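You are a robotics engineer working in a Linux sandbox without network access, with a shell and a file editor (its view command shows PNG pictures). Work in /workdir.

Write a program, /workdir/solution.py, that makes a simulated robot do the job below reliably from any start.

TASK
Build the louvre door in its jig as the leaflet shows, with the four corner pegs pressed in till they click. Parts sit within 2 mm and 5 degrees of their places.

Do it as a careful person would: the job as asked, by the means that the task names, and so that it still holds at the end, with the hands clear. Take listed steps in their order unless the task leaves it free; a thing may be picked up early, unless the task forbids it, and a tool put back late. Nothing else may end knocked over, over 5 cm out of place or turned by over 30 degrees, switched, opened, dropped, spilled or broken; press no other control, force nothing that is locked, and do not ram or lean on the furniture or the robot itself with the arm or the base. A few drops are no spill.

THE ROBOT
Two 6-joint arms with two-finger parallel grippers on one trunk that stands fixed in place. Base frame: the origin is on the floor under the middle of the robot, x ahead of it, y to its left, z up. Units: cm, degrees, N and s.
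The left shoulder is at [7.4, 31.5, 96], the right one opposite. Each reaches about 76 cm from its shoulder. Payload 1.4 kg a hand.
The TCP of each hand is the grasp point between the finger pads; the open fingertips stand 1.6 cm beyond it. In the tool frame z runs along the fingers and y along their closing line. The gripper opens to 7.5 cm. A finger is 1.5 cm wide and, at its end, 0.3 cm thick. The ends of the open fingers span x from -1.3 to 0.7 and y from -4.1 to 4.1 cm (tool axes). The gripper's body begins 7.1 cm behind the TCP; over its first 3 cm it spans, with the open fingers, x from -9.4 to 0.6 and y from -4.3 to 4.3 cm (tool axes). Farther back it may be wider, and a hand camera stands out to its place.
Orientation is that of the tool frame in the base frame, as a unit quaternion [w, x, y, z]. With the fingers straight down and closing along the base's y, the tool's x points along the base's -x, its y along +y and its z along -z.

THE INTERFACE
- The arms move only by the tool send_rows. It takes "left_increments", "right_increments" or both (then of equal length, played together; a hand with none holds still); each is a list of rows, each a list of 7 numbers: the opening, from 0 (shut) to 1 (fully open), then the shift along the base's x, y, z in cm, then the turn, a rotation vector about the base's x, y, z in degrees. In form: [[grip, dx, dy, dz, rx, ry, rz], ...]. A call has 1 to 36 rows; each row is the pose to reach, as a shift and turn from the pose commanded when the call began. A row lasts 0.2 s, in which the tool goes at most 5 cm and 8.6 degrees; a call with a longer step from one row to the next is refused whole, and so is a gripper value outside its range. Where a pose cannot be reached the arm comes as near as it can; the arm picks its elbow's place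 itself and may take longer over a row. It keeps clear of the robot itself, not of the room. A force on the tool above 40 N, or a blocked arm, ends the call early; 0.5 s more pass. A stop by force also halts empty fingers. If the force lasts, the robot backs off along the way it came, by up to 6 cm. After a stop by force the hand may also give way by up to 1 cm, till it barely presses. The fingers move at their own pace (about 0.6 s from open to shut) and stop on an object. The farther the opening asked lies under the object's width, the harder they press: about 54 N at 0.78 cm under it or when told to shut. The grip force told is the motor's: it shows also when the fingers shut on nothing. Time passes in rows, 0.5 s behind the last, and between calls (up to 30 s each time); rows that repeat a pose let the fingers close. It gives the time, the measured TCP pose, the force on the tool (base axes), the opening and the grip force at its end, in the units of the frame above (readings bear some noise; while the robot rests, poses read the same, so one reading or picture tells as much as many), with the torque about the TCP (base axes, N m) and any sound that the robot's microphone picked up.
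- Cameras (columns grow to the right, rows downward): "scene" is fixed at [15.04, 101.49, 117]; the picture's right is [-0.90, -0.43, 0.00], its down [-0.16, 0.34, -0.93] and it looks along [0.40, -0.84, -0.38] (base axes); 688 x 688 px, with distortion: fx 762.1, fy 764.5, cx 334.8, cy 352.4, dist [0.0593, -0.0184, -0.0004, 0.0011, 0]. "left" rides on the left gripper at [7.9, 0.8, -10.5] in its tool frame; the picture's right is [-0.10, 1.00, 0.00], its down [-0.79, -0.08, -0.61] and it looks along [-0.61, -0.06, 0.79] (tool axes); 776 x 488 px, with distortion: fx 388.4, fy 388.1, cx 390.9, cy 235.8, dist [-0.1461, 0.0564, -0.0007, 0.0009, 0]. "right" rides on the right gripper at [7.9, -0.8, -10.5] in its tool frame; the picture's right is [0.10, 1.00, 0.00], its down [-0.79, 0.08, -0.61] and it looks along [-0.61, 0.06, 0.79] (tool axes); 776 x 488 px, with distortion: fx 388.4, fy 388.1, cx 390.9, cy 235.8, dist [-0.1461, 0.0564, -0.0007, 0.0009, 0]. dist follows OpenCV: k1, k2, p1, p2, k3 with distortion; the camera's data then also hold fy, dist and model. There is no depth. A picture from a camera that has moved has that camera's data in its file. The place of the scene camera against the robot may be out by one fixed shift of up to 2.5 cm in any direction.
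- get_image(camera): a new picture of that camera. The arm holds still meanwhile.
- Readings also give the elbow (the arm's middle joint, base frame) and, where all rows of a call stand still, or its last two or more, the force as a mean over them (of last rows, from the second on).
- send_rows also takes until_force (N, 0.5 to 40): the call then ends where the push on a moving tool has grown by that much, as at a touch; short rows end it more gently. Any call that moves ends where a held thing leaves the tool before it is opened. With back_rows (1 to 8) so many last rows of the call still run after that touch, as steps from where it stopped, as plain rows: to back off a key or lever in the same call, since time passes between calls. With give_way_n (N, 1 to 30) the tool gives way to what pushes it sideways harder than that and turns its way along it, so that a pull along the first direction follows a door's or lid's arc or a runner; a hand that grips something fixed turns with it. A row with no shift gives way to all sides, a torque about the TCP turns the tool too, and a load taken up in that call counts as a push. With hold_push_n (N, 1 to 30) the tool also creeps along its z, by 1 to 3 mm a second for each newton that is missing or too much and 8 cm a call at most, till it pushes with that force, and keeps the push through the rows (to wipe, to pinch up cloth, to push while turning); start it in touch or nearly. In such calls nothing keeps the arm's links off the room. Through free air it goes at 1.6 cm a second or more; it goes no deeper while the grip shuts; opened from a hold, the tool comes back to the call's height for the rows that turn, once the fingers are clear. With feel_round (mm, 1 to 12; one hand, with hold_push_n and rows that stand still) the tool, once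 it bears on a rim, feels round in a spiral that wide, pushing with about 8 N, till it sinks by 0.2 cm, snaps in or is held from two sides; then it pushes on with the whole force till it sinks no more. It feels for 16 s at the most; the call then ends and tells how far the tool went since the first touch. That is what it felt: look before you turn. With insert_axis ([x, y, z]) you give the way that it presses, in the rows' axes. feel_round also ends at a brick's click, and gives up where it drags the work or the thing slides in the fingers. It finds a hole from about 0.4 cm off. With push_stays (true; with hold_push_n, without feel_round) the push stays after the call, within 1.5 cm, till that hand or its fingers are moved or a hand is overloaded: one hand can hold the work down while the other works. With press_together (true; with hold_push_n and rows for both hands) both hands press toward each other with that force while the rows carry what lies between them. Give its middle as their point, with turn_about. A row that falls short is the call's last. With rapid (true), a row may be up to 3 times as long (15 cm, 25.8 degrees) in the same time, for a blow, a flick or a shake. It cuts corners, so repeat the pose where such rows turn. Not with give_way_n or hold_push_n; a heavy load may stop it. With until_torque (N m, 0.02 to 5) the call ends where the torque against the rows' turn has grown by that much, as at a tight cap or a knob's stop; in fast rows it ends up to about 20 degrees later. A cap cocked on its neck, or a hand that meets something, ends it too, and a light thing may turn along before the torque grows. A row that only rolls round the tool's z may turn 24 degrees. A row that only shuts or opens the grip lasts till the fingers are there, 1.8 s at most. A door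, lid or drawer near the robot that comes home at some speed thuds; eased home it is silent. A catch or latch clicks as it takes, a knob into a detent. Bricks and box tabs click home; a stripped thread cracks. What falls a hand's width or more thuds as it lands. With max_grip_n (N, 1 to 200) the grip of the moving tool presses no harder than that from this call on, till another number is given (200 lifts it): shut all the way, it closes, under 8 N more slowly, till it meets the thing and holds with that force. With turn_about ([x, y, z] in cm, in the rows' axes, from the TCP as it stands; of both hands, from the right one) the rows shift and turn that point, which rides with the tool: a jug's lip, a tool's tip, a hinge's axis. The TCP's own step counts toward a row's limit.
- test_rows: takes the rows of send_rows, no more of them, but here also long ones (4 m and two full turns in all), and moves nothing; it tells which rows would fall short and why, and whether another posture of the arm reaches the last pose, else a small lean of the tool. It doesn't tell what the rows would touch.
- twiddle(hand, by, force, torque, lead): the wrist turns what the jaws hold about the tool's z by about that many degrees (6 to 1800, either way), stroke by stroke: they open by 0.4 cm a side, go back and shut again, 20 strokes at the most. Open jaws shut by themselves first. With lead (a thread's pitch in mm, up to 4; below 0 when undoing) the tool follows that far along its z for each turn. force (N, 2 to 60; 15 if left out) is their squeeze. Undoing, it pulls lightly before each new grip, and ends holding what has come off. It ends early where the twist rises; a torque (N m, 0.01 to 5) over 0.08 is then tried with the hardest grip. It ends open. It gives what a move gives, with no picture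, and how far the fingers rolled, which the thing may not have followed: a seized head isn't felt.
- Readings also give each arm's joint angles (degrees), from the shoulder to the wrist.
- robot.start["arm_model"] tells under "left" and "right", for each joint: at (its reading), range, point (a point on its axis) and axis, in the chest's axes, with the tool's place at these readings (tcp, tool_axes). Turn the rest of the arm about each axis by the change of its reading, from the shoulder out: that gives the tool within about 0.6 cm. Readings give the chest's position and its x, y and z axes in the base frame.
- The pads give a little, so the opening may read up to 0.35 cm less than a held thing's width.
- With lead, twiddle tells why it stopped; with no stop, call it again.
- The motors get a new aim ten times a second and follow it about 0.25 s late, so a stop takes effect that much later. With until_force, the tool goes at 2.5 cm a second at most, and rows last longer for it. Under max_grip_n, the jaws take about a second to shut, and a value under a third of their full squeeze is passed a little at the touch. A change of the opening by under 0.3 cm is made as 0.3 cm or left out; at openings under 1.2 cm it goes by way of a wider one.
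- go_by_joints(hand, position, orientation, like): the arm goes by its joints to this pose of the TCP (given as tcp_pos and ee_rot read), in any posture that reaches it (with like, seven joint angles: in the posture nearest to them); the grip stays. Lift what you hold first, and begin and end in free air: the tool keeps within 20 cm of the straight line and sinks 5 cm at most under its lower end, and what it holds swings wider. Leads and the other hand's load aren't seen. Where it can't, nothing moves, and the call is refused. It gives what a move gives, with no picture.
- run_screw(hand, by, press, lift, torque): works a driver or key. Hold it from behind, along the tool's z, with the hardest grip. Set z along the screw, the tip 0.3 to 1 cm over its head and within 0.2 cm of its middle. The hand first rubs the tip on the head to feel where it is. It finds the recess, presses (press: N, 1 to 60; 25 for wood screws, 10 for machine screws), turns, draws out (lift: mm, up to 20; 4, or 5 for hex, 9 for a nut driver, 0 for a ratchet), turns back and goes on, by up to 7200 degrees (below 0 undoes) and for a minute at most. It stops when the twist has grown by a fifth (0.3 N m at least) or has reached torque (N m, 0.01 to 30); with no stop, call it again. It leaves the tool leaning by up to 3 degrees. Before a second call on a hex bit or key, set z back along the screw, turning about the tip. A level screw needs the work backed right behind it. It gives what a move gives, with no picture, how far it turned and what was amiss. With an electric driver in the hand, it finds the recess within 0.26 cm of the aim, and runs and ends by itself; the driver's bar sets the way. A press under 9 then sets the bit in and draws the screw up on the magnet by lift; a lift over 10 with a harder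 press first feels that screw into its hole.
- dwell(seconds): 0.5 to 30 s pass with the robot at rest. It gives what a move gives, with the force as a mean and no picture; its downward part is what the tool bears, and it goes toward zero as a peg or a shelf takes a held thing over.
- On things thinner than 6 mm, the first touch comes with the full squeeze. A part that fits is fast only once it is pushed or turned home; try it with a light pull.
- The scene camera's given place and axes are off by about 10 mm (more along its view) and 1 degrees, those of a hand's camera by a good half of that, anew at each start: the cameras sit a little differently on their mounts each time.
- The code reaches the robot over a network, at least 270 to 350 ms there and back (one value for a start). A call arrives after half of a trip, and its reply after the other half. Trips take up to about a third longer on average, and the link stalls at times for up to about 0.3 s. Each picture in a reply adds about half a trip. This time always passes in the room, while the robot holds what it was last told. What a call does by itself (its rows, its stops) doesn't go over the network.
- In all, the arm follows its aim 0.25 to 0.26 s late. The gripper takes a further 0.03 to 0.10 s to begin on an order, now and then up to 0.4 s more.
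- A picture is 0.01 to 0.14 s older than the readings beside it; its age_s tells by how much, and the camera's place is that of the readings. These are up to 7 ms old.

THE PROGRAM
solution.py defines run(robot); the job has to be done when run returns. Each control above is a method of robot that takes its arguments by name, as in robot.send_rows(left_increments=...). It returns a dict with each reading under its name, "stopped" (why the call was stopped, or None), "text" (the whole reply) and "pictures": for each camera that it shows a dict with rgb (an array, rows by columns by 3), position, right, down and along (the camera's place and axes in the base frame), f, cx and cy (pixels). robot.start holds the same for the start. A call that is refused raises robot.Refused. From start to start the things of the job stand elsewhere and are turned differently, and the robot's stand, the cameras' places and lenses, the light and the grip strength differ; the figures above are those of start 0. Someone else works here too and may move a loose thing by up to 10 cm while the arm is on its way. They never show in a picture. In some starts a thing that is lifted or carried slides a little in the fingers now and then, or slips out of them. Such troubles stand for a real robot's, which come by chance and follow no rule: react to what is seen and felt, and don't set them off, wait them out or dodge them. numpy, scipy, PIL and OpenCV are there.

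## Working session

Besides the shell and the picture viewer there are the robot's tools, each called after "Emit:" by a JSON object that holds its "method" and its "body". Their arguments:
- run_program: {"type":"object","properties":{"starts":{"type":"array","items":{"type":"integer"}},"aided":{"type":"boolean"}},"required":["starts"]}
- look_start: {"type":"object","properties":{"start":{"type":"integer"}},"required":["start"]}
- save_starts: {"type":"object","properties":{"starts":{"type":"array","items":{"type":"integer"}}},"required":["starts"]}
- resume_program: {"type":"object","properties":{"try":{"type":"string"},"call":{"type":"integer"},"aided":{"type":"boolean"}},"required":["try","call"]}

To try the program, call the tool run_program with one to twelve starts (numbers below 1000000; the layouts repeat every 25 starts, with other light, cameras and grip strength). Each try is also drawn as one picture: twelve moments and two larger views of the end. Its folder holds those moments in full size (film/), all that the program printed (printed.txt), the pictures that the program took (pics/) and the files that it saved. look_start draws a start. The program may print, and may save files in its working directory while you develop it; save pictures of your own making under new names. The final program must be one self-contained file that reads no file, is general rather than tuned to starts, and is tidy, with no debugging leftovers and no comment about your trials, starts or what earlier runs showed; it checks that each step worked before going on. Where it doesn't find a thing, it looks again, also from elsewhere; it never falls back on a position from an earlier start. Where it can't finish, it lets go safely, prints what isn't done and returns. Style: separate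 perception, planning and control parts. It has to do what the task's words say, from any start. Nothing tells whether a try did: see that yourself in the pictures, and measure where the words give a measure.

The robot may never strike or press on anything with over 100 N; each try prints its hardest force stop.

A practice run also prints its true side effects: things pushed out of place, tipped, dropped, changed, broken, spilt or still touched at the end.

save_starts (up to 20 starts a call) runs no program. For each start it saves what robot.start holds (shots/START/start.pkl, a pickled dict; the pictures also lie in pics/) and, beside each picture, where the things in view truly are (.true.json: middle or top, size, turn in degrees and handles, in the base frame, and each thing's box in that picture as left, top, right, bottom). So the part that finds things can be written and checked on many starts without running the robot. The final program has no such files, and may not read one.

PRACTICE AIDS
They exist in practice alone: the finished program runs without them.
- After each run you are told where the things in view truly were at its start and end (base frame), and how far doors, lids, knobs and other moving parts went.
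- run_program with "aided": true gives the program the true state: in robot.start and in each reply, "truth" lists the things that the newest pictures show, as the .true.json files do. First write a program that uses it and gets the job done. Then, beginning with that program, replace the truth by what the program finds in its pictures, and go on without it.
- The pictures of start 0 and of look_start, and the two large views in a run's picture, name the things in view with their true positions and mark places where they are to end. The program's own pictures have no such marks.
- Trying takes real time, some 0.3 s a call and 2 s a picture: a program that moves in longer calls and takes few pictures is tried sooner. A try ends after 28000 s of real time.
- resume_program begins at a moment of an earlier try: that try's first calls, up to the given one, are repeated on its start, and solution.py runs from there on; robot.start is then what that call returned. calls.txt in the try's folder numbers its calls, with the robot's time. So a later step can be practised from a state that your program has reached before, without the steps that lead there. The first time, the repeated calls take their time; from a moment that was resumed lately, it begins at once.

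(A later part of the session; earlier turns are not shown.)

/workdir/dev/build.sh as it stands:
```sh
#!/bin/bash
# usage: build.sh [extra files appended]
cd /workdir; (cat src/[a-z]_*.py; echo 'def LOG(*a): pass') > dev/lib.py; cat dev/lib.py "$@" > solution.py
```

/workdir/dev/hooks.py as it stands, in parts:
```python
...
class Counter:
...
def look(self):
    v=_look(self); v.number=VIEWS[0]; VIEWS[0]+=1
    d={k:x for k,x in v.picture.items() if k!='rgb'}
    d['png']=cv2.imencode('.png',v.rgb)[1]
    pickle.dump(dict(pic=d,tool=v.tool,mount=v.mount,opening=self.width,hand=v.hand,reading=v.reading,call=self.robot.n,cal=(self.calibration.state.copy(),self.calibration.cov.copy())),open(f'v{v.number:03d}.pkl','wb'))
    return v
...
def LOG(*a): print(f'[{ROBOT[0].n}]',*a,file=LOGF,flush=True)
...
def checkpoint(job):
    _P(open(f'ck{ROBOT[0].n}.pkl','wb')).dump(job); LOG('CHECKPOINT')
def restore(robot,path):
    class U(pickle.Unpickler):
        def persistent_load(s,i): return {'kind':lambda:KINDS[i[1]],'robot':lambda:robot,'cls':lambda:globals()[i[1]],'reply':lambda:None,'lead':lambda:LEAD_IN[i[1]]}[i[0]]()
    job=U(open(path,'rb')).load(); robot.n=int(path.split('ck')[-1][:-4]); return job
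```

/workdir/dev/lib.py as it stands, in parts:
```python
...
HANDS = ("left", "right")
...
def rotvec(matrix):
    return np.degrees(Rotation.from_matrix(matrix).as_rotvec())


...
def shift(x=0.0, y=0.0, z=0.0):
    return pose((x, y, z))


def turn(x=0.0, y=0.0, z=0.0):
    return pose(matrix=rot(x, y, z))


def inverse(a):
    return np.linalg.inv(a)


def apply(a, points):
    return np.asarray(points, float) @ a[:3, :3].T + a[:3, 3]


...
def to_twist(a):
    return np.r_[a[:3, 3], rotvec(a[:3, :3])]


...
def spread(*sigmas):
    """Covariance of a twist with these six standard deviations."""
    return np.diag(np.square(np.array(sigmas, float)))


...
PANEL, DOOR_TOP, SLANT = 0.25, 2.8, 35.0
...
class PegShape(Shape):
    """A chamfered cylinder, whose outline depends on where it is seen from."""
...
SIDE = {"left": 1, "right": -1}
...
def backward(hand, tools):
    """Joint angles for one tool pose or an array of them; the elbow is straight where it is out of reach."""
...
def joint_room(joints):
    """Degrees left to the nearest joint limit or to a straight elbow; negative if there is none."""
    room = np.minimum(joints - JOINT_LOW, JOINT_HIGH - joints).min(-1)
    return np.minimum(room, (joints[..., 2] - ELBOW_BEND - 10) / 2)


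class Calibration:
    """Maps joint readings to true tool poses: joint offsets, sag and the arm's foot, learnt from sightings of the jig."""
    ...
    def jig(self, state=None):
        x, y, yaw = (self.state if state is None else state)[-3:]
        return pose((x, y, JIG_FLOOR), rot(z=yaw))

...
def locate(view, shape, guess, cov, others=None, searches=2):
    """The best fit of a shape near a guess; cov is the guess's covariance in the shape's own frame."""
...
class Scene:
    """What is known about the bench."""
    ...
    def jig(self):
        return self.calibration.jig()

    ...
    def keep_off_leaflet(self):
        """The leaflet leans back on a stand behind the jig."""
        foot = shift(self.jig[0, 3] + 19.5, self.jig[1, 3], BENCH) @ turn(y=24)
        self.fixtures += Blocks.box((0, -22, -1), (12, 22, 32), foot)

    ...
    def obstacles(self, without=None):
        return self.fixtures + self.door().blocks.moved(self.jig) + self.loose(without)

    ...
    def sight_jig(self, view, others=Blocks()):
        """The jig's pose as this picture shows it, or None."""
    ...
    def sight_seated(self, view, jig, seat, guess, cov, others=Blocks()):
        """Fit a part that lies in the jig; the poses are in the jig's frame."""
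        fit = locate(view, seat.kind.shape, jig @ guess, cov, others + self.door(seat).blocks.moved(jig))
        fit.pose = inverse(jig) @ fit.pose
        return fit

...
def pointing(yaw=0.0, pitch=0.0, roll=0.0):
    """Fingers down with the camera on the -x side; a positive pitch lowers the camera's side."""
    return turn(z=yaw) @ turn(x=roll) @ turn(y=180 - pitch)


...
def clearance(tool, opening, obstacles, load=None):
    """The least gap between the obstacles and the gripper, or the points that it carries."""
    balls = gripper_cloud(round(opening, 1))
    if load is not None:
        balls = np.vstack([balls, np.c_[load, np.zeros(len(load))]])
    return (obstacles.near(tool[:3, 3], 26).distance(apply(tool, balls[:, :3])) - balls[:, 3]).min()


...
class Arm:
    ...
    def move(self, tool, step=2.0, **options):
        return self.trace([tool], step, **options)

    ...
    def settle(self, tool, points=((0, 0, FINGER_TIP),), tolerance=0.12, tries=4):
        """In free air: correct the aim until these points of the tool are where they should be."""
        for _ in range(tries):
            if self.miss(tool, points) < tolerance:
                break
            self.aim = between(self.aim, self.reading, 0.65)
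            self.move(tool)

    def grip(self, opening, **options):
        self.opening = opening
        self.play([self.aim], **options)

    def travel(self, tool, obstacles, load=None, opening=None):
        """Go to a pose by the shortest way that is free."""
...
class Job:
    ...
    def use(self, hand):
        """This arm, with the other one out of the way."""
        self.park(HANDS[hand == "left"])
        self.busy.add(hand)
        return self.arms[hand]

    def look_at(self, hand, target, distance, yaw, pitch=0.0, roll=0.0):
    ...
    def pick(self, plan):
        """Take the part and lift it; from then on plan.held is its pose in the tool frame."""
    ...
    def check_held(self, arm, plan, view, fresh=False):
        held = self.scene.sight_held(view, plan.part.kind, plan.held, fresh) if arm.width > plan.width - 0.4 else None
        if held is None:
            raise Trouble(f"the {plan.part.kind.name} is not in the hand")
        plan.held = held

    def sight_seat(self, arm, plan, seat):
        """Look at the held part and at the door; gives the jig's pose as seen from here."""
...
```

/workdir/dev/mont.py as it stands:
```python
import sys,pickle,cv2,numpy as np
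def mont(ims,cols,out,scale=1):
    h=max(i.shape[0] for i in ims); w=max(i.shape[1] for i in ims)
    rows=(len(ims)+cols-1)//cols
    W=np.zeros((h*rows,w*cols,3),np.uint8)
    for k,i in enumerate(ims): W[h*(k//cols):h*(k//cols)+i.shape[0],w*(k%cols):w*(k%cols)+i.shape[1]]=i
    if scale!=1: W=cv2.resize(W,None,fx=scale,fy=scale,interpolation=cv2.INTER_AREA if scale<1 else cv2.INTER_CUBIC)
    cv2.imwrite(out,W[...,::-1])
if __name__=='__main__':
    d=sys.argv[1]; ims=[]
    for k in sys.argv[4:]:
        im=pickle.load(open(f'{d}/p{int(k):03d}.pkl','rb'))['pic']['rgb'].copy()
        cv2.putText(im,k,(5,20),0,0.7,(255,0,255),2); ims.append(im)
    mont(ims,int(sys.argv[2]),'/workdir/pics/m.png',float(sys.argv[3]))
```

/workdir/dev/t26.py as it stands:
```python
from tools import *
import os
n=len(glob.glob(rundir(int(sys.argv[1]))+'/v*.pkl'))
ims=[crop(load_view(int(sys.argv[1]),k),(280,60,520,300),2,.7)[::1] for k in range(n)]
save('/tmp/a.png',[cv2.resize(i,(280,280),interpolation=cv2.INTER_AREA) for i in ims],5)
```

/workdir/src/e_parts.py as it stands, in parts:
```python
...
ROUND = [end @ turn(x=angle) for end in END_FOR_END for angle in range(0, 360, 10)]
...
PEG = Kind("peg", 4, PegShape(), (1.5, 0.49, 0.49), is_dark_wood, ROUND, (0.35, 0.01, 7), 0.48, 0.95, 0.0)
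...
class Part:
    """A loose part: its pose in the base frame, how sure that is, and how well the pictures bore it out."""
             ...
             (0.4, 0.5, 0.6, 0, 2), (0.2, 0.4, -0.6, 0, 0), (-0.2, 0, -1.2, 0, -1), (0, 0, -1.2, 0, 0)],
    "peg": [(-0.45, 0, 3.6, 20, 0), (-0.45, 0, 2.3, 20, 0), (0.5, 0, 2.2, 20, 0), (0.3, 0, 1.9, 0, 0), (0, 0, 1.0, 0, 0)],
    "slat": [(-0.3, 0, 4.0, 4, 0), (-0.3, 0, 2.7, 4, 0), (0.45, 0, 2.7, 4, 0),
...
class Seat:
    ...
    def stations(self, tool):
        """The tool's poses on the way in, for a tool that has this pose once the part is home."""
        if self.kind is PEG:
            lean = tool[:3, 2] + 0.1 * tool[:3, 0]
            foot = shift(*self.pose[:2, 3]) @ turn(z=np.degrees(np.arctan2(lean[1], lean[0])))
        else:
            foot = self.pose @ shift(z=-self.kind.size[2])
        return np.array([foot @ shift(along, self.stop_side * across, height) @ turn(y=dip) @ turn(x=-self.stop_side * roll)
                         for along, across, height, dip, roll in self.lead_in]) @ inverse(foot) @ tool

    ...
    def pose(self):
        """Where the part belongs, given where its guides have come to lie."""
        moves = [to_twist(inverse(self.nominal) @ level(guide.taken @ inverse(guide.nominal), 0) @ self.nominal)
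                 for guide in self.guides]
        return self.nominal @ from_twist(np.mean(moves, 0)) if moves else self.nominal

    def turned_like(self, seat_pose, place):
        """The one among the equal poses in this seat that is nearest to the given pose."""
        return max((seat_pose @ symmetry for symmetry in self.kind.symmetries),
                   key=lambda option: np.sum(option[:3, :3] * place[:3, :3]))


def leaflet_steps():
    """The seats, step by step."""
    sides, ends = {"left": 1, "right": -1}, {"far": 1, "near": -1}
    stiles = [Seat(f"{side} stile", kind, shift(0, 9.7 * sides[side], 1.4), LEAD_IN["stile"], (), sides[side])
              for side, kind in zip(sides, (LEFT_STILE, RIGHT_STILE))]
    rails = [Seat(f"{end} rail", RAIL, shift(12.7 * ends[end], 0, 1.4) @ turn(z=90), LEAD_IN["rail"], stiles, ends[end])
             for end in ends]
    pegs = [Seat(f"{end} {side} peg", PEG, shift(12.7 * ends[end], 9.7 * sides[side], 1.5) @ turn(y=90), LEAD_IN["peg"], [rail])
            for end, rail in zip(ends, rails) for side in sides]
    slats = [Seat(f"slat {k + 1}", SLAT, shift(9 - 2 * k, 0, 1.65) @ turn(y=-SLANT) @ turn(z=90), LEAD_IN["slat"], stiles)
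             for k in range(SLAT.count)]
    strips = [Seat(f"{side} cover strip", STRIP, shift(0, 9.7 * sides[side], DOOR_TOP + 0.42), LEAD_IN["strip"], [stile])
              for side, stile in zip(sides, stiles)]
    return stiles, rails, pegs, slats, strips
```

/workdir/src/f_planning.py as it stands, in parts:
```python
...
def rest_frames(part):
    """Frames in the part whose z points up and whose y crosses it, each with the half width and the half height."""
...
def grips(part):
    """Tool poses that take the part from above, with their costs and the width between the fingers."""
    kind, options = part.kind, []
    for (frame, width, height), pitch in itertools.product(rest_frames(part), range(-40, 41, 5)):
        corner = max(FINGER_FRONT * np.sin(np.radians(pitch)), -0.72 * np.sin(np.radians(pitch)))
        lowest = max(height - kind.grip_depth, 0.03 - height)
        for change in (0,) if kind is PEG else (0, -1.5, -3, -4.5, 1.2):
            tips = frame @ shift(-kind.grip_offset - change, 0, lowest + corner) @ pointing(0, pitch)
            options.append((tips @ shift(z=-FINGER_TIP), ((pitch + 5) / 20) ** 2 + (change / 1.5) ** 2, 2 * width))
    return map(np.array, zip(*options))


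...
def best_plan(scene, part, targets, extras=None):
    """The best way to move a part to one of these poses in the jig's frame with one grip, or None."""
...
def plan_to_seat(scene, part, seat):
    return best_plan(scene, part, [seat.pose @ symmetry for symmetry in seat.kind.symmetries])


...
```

View /tmp/a.png

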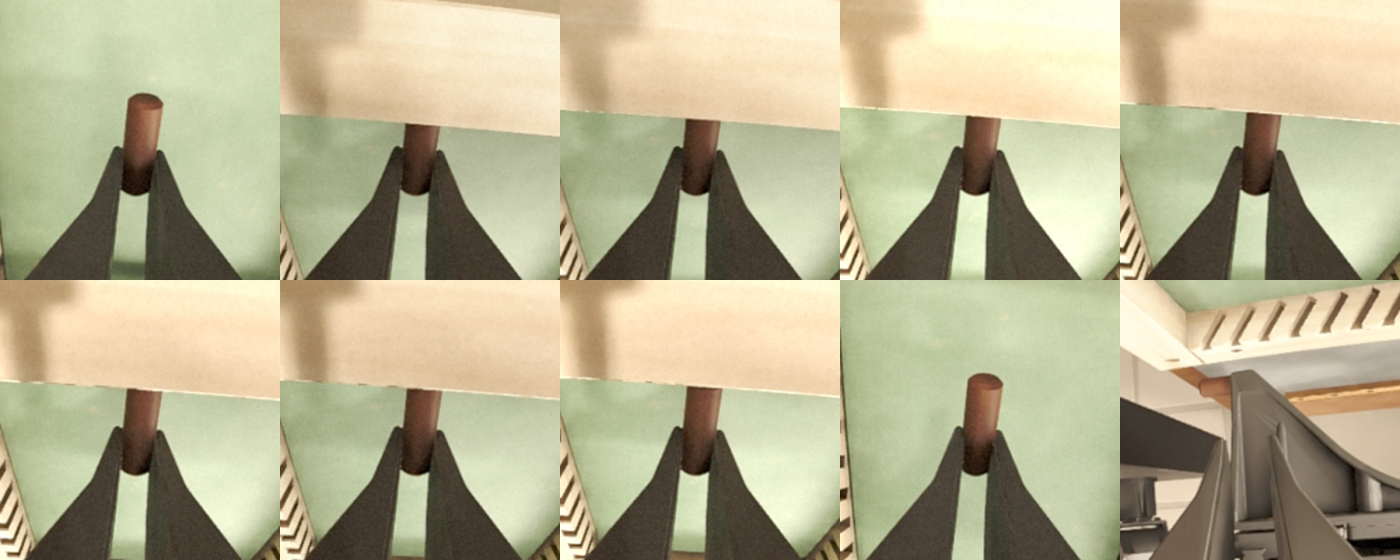

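```bash
cd /workdir/dev && cat > t28.py <<'E'
from tools import *
def scene(x,y):
    c=Calibration(); c.state[-3:]=x,y,0; s=Scene(c); s.keep_off_leaflet()
    for seat in s.steps[0]+s.steps[1]: seat.taken=seat.nominal
    return s
def best(s,hand,tip,pitch,yaws=range(-180,180,5),op=1.8,need=.15):
    ob=s.obstacles(); out=[]
    for yaw in yaws:
        t=s.jig@shift(*tip)@pointing(yaw,pitch)@shift(z=-1.6); r=min(joint_room(backward(hand,t)),joint_room(backward(hand,shift(z=3)@t)))
        out.append((r,yaw,t))
    for r,yaw,t in sorted(out,key=lambda o:-o[0]):
        if clearance(t,op,ob)>need: return f'{r:4.0f}@{yaw:4d}'
    return '   -     '
for x in (35,38,41,44):
  for y in (-1,14):
    s=scene(x,y); row=f'{x} {y:3d} '
    for p,z in ((-45,4.6),(47,4.6),(0,4)):
        row+=f'|{p}:'+' '.join(best(s,h,(e*12.7,9.7*SIDE[h],z),p) for e in (1,-1) for h in HANDS)
    print(row)
print('panel')
for x in (35,38,41,44):
  for y in (-1,14):
    s=scene(x,y); row=f'{x} {y:3d} '
    for tip,p in (((7,0,.75),45),((6,4,.75),45),((6,-4,.75),45),((-7,4,.8),-40),((-7,-4,.8),-40),((0,5,2.1),-45),((0,-5,2.1),-45)):
        row+=f'|'+' '.join(best(s,h,tip,p,need=.01) for h in HANDS)
    print(row)
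E
python3 t28.py
```

```text
35  -1 |-45:  28@-135   29@ -85   44@  55   42@ -55|47:  49@ -25   50@  15   33@-115   29@ 115|0:  21@  75   24@ -75   42@  30   43@ 125
35  14 |-45:  35@-115   18@ -75   34@  80   39@ -40|47:  49@  30   39@  40   17@ -80   47@ 115|0:  30@  85   -2@ -85   32@ -20   35@ -25
38  -1 |-45:  25@  85   25@ -85   45@  60   43@ -65|47:  45@ -25   46@  25   37@-110   32@ 105|0:  15@  80   17@ -80   42@  35   42@ -35
38  14 |-45:  31@ 100   12@ 155   37@  85   38@ -45|47:  49@  10   35@  40   23@ -80   47@ 110|0:  25@  90   -5@ -85   39@ -20   33@ -30
41  -1 |-45:  20@-135   22@ -90   44@  65   44@ -70|47:  41@ -25   42@  20   40@-105   36@ 105|0:   8@  90   10@ -90   40@  40   41@ 125
41  14 |-45:  26@ 100    9@ 155   41@-120   36@ -50|47:  47@ -10   31@  35   27@ -80   50@ 100|0:  19@  95   -5@ -90   43@  30   31@ -35
44  -1 |-45:  15@  90   18@ 135   42@  65   44@ -70|47:  37@ -25   38@  20   42@-100   41@ 100|0:  -5@-145   -4@-105   39@  45   40@ 120
44  14 |-45:  22@ 105    4@ 155   43@-120   33@ -55|47:  43@  -5   26@  35   32@  50   49@  90|0:  11@-115   -5@ -90   43@  70   29@ -40
panel
35  -1 |  47@ -20   49@  20|  50@ -65   47@  40|  45@ -40   50@  70|  -6@  -5   29@ -35|  28@  35   -3@   5|   -         -     |   -         -     
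35  14 |  49@ -75   33@  65|  47@  35   28@  40|  43@   5   40@  50|   7@  -5    4@ -35|  26@  35  -22@   5|   -         -     |   -         -     
38  -1 |  44@ -20   46@  20|  49@ -40   44@  40|  42@ -40   50@  50| -20@  -5   21@ -35|  21@  35  -13@   5|   -         -     |   -         -     
38  14 |  49@  15   29@  65|  49@  30   25@  40|  49@   5   37@  45|   1@  -5   -5@ -35|  21@  35  -22@   5|   -         -     |   -         -     
41  -1 |  40@ -20   42@  20|  46@ -40   41@  40|  39@ -40   47@  40| -26@  -5   13@ -35|  12@  35  -27@   5|   -         -     |   -         -     
41  14 |  50@   0   24@  65|  50@  20   20@  40|  50@ -40   33@  45|  -6@  -5   -5@ -35|  15@  35  -23@   5|   -         -     |   -         -     
44  -1 |  37@ -20   39@  20|  42@ -40   37@  35|  35@ -40   43@  40| -27@  -5    2@ -35|  -2@  35  -27@   5|   -         -     |   -         -     
44  14 |  48@ -20   19@  65|  50@   0   15@  40|  47@ -25   29@  40| -17@  -5   -5@ -35|   7@  35  -24@   5|   -         -     |   -         -     
```

```bash
cd /workdir && python3 - <<'E'
s=open('src/f_planning.py').read()
s=s.replace('''    for (frame, width, height), pitch in itertools.product(rest_frames(part), range(-40, 41, 5)):''','''    for (frame, width, height), pitch in itertools.product(rest_frames(part), range(-40, 46 if kind is PEG else 41, 5)):''')
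s=s.replace('''        for change in (0,) if kind is PEG else''','''        for change in (0.45 * (pitch > 40),) if kind is PEG else''')
open('src/f_planning.py','w').write(s)
s=open('src/e_parts.py').read()
s=s.replace('''"peg": [(-0.45, 0, 3.6, 20, 0), (-0.45, 0, 2.3, 20, 0), (0.5, 0, 2.2, 20, 0), (0.3, 0, 1.9, 0, 0), (0, 0, 1.0, 0, 0)]''','''"peg": [(-0.45, 0, 1.5, 20, 0), (-0.45, 0, 0.2, 20, 0), (0.4, 0, 0.1, 20, 0), (0.3, 0, -0.1, 10, 0), (0.2, 0, -0.3, 0, 0), (0, 0, -0.8, 0, 0)]''')
s=s.replace("9.7 * sides[side], 1.5) @ turn(y=90)","9.7 * sides[side], 3.6) @ turn(y=90)").replace("foot = shift(*self.pose[:2, 3]) @ turn","foot = shift(*self.pose[:3, 3] - (0, 0, PegShape.HALF)) @ turn")
open('src/e_parts.py','w').write(s)
E
cat >> dev/hooks.py <<'E'
def refresh(job):
    for new,old in zip(itertools.chain(*leaflet_steps()),job.scene.seats):
        old.lead_in=new.lead_in; old.nominal=new.nominal
E
cat > dev/x5.py <<'E'
def run(robot):
    robot=Counter(robot); job=restore(robot,'/workdir/runs/016_start20/ck199.pkl'); sc=job.scene; refresh(job)
    p=Part(PEG,sc.jig@shift(-3.15,-1.92,.74),spread(.1,.1,.03,.01,.3,2)); sc.parts.append(p)
    spot=shift(7.5,0,PANEL+.49)
    plan=best_plan(sc,p,[spot@s for s in ROUND]); arm=job.arms[plan.hand]
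    job.pick(plan)
    tool=sc.jig@plan.target@inverse(plan.held)
    arm.travel(shift(z=4.5)@tool,sc.obstacles(),load=apply(plan.held,PEG.corners)); v=arm.look(); job.check_held(arm,plan,v); jig=sc.sight_jig(v)
    tool=jig@plan.target@inverse(plan.held); arm.move(shift(z=-.3)@tool,step=.7); arm.grip(2.4); arm.move(shift(z=4.5)@tool,step=1)
    v=arm.look(); jig=sc.sight_jig(v); f=locate(v,PEG.shape,jig@spot,spread(.7,1,.03,.01,.3,10),searches=4); LOG('lying',f.share,to_twist(inverse(jig)@f.pose))
    p=Part(PEG,sc.jig@inverse(jig)@f.pose,spread(.05,.1,.03,.01,.3,1)); sc.parts.append(p); checkpoint(job)
    seat=sc.steps[2][3]; plan=plan_to_seat(sc,p,seat); arm=job.arms[plan.hand]
    LOG('==',seat.name,plan.hand,round(plan.cost,1),round(plan.opening,1),plan.held[:3,3],plan.held[:3,0])
    job.pick(plan); job.plan=plan; checkpoint(job)
    tools=lambda jig: jig@seat.stations(seat.turned_like(seat.pose,plan.target)@inverse(plan.held))
    def off():
        p=inverse(jig)@arm.tool@plan.held; a=p[:3,0]*np.sign(p[2,0]); return np.r_[p[:3,3]-1.5*a-(*seat.pose[:2,3],2.8),np.degrees(np.arcsin(a[:2]))]
    arm.travel(shift(z=1.0)@tools(sc.jig)[0],sc.obstacles(),load=apply(plan.held,PEG.corners))
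    jig=job.sight_seat(arm,plan,seat); above,*rest=tools(jig); LOG('u',(inverse(jig)@above)[:3,2])
    arm.move(above,step=.8); arm.settle(above,apply(plan.held,PEG.corners),.12); LOG('above',off()); arm.look(); checkpoint(job)
    for t in rest: arm.move(t,step=.4); LOG('station',off()); arm.look()
    jig=job.sight_seat(arm,plan,seat); LOG('seen',off())
    t=arm.tool; arm.move(t); arm.grip(2.0); arm.move(shift(z=4)@t,step=1); arm.look()
    job.look_at(plan.hand,apply(sc.jig,seat.pose[:3,3]),16,60,25); checkpoint(job)
E
dev/build.sh dev/hooks.py dev/x5.py
```

```text
(no output)
```

Emit:
{"method": "resume_program", "body": {"try": "016_start20", "call": 199, "aided": true}}

```text
start 20: the program ran to its end; ended at 427 s after 46 calls; force stops 0; side effects: none; picture: runs/018_start20/film.png
truly, at the start (base frame, cm): louvre jig middle [37.5, 9.0, 75.8], turned -90.0 degrees; left slotted stile middle [37.0, -11.1, 76.3], turned -88.0 degrees; lapped rail middle [37.4, -24.1, 76.3], turned 2.0 degrees; cover strip middle [38.7, 54.8, 76.0], turned -91.0 degrees; right slotted stile middle [37.2, -17.5, 76.3], turned -88.0 degrees; lapped rail middle [37.6, -30.5, 76.3], turned 2.0 degrees; cover strip middle [38.6, 49.0, 76.0], turned -91.0 degrees; louvre slat middle [24.3, 37.4, 76.4], turned -91.0 degrees; louvre slat middle [27.4, 37.3, 76.4], turned -91.0 degrees; louvre slat middle [30.5, 37.3, 76.4], turned -91.0 degrees; louvre slat middle [33.6, 37.2, 76.4], turned -91.0 degrees; louvre slat middle [36.7, 37.1, 76.4], turned -91.0 degrees; louvre slat middle [39.8, 37.0, 76.4], turned -91.0 degrees; louvre slat middle [42.9, 37.0, 76.4], turned -91.0 degrees; louvre slat middle [46.0, 36.9, 76.4], turned -91.0 degrees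; louvre slat middle [49.1, 36.8, 76.4], turned -91.0 degrees
truly, at the end (base frame, cm): louvre jig middle [37.5, 9.0, 75.8], turned -90.0 degrees; left slotted stile middle [37.5, 18.7, 78.0], turned -90.0 degrees; lapped rail middle [50.2, 9.0, 78.0], turned 90.0 degrees; cover strip middle [38.7, 54.8, 76.0], turned -91.0 degrees; right slotted stile middle [37.5, -0.7, 78.0], turned -90.0 degrees; lapped rail middle [24.8, 9.0, 78.0], turned 90.0 degrees; cover strip middle [38.6, 49.0, 76.0], turned -91.0 degrees; louvre slat middle [24.3, 37.4, 76.4], turned -91.0 degrees; louvre slat middle [27.4, 37.3, 76.4], turned -91.0 degrees; louvre slat middle [30.5, 37.3, 76.4], turned -91.0 degrees; louvre slat middle [33.6, 37.2, 76.4], turned -91.0 degrees; louvre slat middle [36.7, 37.1, 76.4], turned -91.0 degrees; louvre slat middle [39.8, 37.0, 76.4], turned -91.0 degrees; louvre slat middle [42.9, 37.0, 76.4], turned -91.0 degrees; louvre slat middle [46.0, 36.9, 76.4], turned -91.0 degrees; louvre slat middle [49.1, 36.8, 76.4], turned -91.0 degrees
```

```bash
cd /workdir && cat runs/018*/log.txt | cut -c1-150; tail -3 runs/018*/printed.txt; cd dev; python3 t26.py 18
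```

```text
[202]     part v0 n=49 s=0.86 [-0.03  0.    0.17 -0.03 -0.09 -0.  ]
[205]     at grip [-0.05 -0.11  0.03  0.19 -0.22 -0.12]
[206]     width 0.85
[208]     held v1 n=26 s=0.74 [-0.01  0.    0.19  0.   -2.39  0.02] 
[210]     held v2 n=28 s=0.80 [-0.01  0.    0.01 -0.   -0.09 -0.  ] 
[210]     door v2 n=229 s=0.88 [ 0.07 -0.13  0.15  0.01 -0.29 -0.08]
[214]     door v3 n=227 s=0.88 [ 0.01 -0.03  0.09  0.03 -0.23 -0.04]
[214] lying 0.7192982456140351 [ 7.61 -0.06  0.74 -0.   -0.03  0.28]
[214] CHECKPOINT
[214] == near right peg left 9.7 2.4 [-0.34  0.    1.89] [-0.71 -0.    0.71]
[216]     part v4 n=40 s=0.68 [-0.03 -0.01  0.07 -0.02 -0.01  0.01]
[219]     at grip [-0.33 -0.19  0.2   0.29 -1.03 -0.49]
[220]     width 0.84
[222]     held v5 n=9 s=0.47 [ 0.   -0.   -0.01 -0.01 -0.23  0.02] 
[222] CHECKPOINT
[224]     held v6 n=15 s=0.79 [-0.    0.   -0.    0.    0.07 -0.  ] 
[224]     door v6 n=228 s=0.79 [-0.13 -0.1  -0.14 -0.05  0.16 -0.07]
[224] u [-0.35 -0.2  -0.91]
[227] above [  0.42   0.19   0.71 -17.21  -9.95]
[228] CHECKPOINT
[229] station [  0.46   0.11   0.01 -17.41  -9.69]
[231] station [ -0.1   -0.06  -0.19 -17.13 -10.05]
[233] station [-0.11  0.01 -0.5  -9.03 -5.7 ]
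[235] station [-0.12 -0.03 -0.84 -0.41 -0.18]
[237] station [-0.04  0.05 -0.89  0.08 -0.04]
[239]     held v13 n=16 s=0.84 [-0.   -0.   -0.   -0.    0.07  0.  ] 
[239]     door v13 n=124 s=0.91 [ 0.05 -0.08  0.02  0.07  0.    0.06]
[239] seen [-0.02 -0.05 -0.93 -0.15  0.07]
[245] CHECKPOINT
```

View /tmp/a.png

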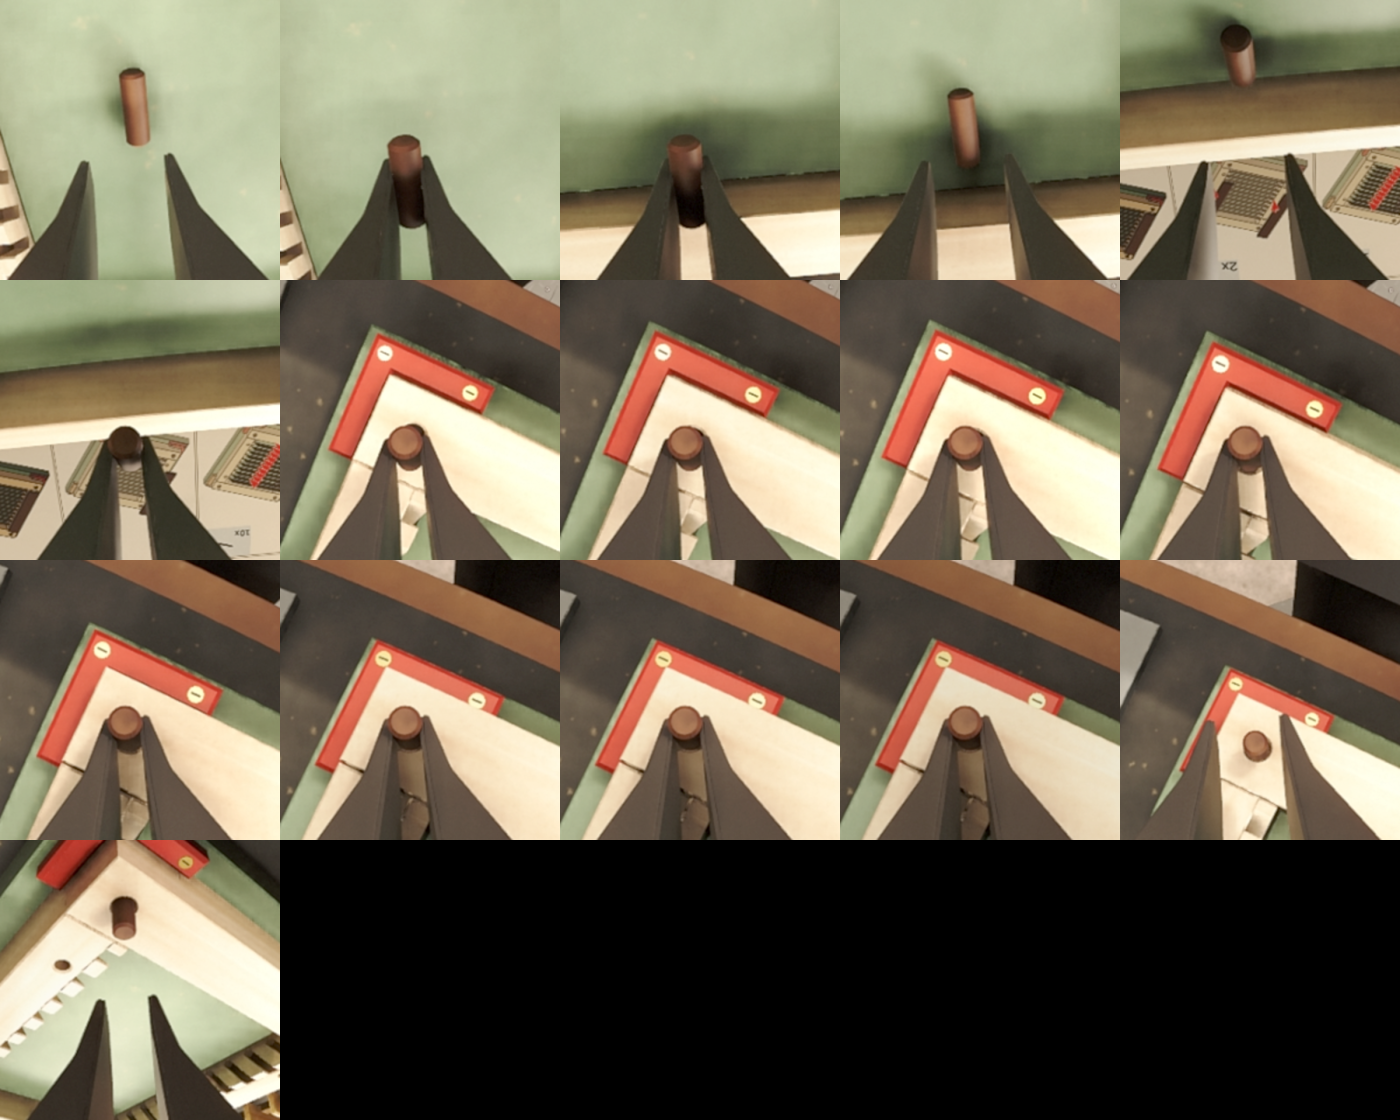

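```bash
cd /workdir && cat > dev/x6.py <<'E'
def run(robot):
    robot=Counter(robot); job=restore(robot,'/workdir/runs/018_start20/ck245.pkl'); sc=job.scene; arm=job.use('right'); seat=sc.steps[2][3]
    def at(jig,z): return jig@shift(*seat.pose[:2,3],z)@pointing(90,12)@shift(-.2,0,-1.6)
    arm.travel(at(sc.jig,7),sc.obstacles(),opening=0); v=arm.look(); jig=sc.sight_jig(v)
    def peg(v,jig):
        f=sc.sight_seated(v,jig,seat,shift(*seat.pose[:2,3],2.5)@turn(y=90),spread(.7,.06,.06,.01,1,1)); LOG('peg',f.count,f.share,f.pose[:3,3])
    peg(v,jig)
    arm.move(at(jig,5.2)); arm.settle(at(jig,5.2))
    for z in (4,3,2,1,0,-1,-2,-3,-4):
        arm.move(at(jig,z),step=.5); LOG(z,apply(inverse(jig)@arm.tool,(.2,0,1.6))-(*seat.pose[:2,3],0),rotvec(at(jig,z)[:3,:3].T@arm.tool[:3,:3]),arm.reply['right_contact_force'],[(k,v) for k,v in arm.reply.items() if k not in('text','truth','pictures') and not k.startswith(('left','right','chest'))])
    arm.move(at(jig,7),step=1);v=arm.look(); jig=sc.sight_jig(v); peg(v,jig)
    job.look_at('right',apply(sc.jig,seat.pose[:3,3]),16,60,25); checkpoint(job)
E
dev/build.sh dev/hooks.py dev/x6.py
```

```text
(no output)
```

Emit:
{"method": "resume_program", "body": {"try": "018_start20", "call": 245, "aided": true}}

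```text
start 20: the program ran to its end; ended at 459 s after 18 calls; force stops 2, the hardest at 42 N; side effects: none; picture: runs/019_start20/film.png
truly, at the start (base frame, cm): louvre jig middle [37.5, 9.0, 75.8], turned -90.0 degrees; left slotted stile middle [37.0, -11.1, 76.3], turned -88.0 degrees; lapped rail middle [37.4, -24.1, 76.3], turned 2.0 degrees; cover strip middle [38.7, 54.8, 76.0], turned -91.0 degrees; right slotted stile middle [37.2, -17.5, 76.3], turned -88.0 degrees; lapped rail middle [37.6, -30.5, 76.3], turned 2.0 degrees; cover strip middle [38.6, 49.0, 76.0], turned -91.0 degrees; louvre slat middle [24.3, 37.4, 76.4], turned -91.0 degrees; louvre slat middle [27.4, 37.3, 76.4], turned -91.0 degrees; louvre slat middle [30.5, 37.3, 76.4], turned -91.0 degrees; louvre slat middle [33.6, 37.2, 76.4], turned -91.0 degrees; louvre slat middle [36.7, 37.1, 76.4], turned -91.0 degrees; louvre slat middle [39.8, 37.0, 76.4], turned -91.0 degrees; louvre slat middle [42.9, 37.0, 76.4], turned -91.0 degrees; louvre slat middle [46.0, 36.9, 76.4], turned -91.0 degrees; louvre slat middle [49.1, 36.8, 76.4], turned -91.0 degrees
truly, at the end (base frame, cm): louvre jig middle [37.5, 9.0, 75.8], turned -90.0 degrees; left slotted stile middle [37.5, 18.7, 78.0], turned -90.0 degrees; lapped rail middle [50.2, 9.0, 78.0], turned 90.0 degrees; cover strip middle [38.7, 54.8, 76.0], turned -91.0 degrees; right slotted stile middle [37.5, -0.7, 78.0], turned -90.0 degrees; lapped rail middle [24.8, 9.0, 78.0], turned 90.0 degrees; cover strip middle [38.6, 49.0, 76.0], turned -91.0 degrees; louvre slat middle [24.3, 37.4, 76.4], turned -91.0 degrees; louvre slat middle [27.4, 37.3, 76.4], turned -91.0 degrees; louvre slat middle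 [30.5, 37.3, 76.4], turned -91.0 degrees; louvre slat middle [33.6, 37.2, 76.4], turned -91.0 degrees; louvre slat middle [36.7, 37.1, 76.4], turned -91.0 degrees; louvre slat middle [39.8, 37.0, 76.4], turned -91.0 degrees; louvre slat middle [42.9, 37.0, 76.4], turned -91.0 degrees; louvre slat middle [46.0, 36.9, 76.4], turned -91.0 degrees; louvre slat middle [49.1, 36.8, 76.4], turned -91.0 degrees
```

```bash
cd /workdir && cat runs/019*/log.txt | cut -c1-250; tail -3 runs/019*/printed.txt; cd dev; python3 t26.py 19
```

```text
[248]     door v0 n=334 s=0.87 [-0.04  0.09  0.03  0.27  0.04  0.2 ]
[248] peg 29 0.6904761904761905 [-12.75  -9.7    2.89]
[251] 4 [0.01 0.2  4.42] [ 0.22 -0.4   0.03] [0.5, -0.1, 3.1] [('stopped', None), ('time', 440.4)]
[252] 3 [0.   0.27 4.08] [ 0.22 -0.56  0.03] [0.1, -1.0, 8.1] [('stopped', None), ('time', 441.8)]
[253] 2 [0.02 0.32 3.89] [ 0.3  -0.64  0.02] [-1.9, -1.9, 13.0] [('stopped', None), ('time', 443.2)]
[254] 1 [-0.    0.3   3.42] [ 0.33 -0.48  0.18] [-2.6, -3.4, 19.4] [('stopped', None), ('time', 444.7), ('heard', 'snap')]
[255] 0 [0.04 0.27 3.34] [ 0.34 -0.49  0.35] [-2.2, -3.9, 24.3] [('stopped', None), ('time', 446.1)]
[256] -1 [-0.02  0.31  3.29] [ 0.35 -0.49  0.34] [-3.0, -5.0, 30.3] [('stopped', None), ('time', 447.6)]
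[257] -2 [-0.08  0.2   2.89] [ 0.14 -0.09  0.61] [-3.4, -6.7, 34.0] [('stopped', None), ('time', 449.0)]
[258]    STOP 258 stopped in row 3 (right hand): the force on the tool passed its limit at 42 N (the readings are from after the stop); the commanded pose is now the me
[258] -3 [-0.46 -0.47  3.77] [-0.38  1.43  1.07] [0.2, 0.4, 0.2] [('stopped', 'stopped in row 3 (right hand): the force on the tool passed its limit at 42 N (the readings are from after the stop); the commanded pose is now the measured one'), ('time'
[259]    STOP 259 stopped in row 13 (right hand): the force on the tool passed its limit at 42 N (the readings are from after the stop); the commanded pose is now the m
[259] -4 [-0.08 -0.04  3.61] [0.23 0.39 1.42] [1.4, 1.3, 0.7] [('stopped', 'stopped in row 13 (right hand): the force on the tool passed its limit at 42 N (the readings are from after the stop); the commanded pose is now the measured one'), ('time', 
[261]     door v1 n=322 s=0.85 [-0.05  0.16  0.09  0.25  0.01 -0.05]
[261] peg 24 0.6666666666666666 [-12.72  -9.71   1.92]
[263] CHECKPOINT
```

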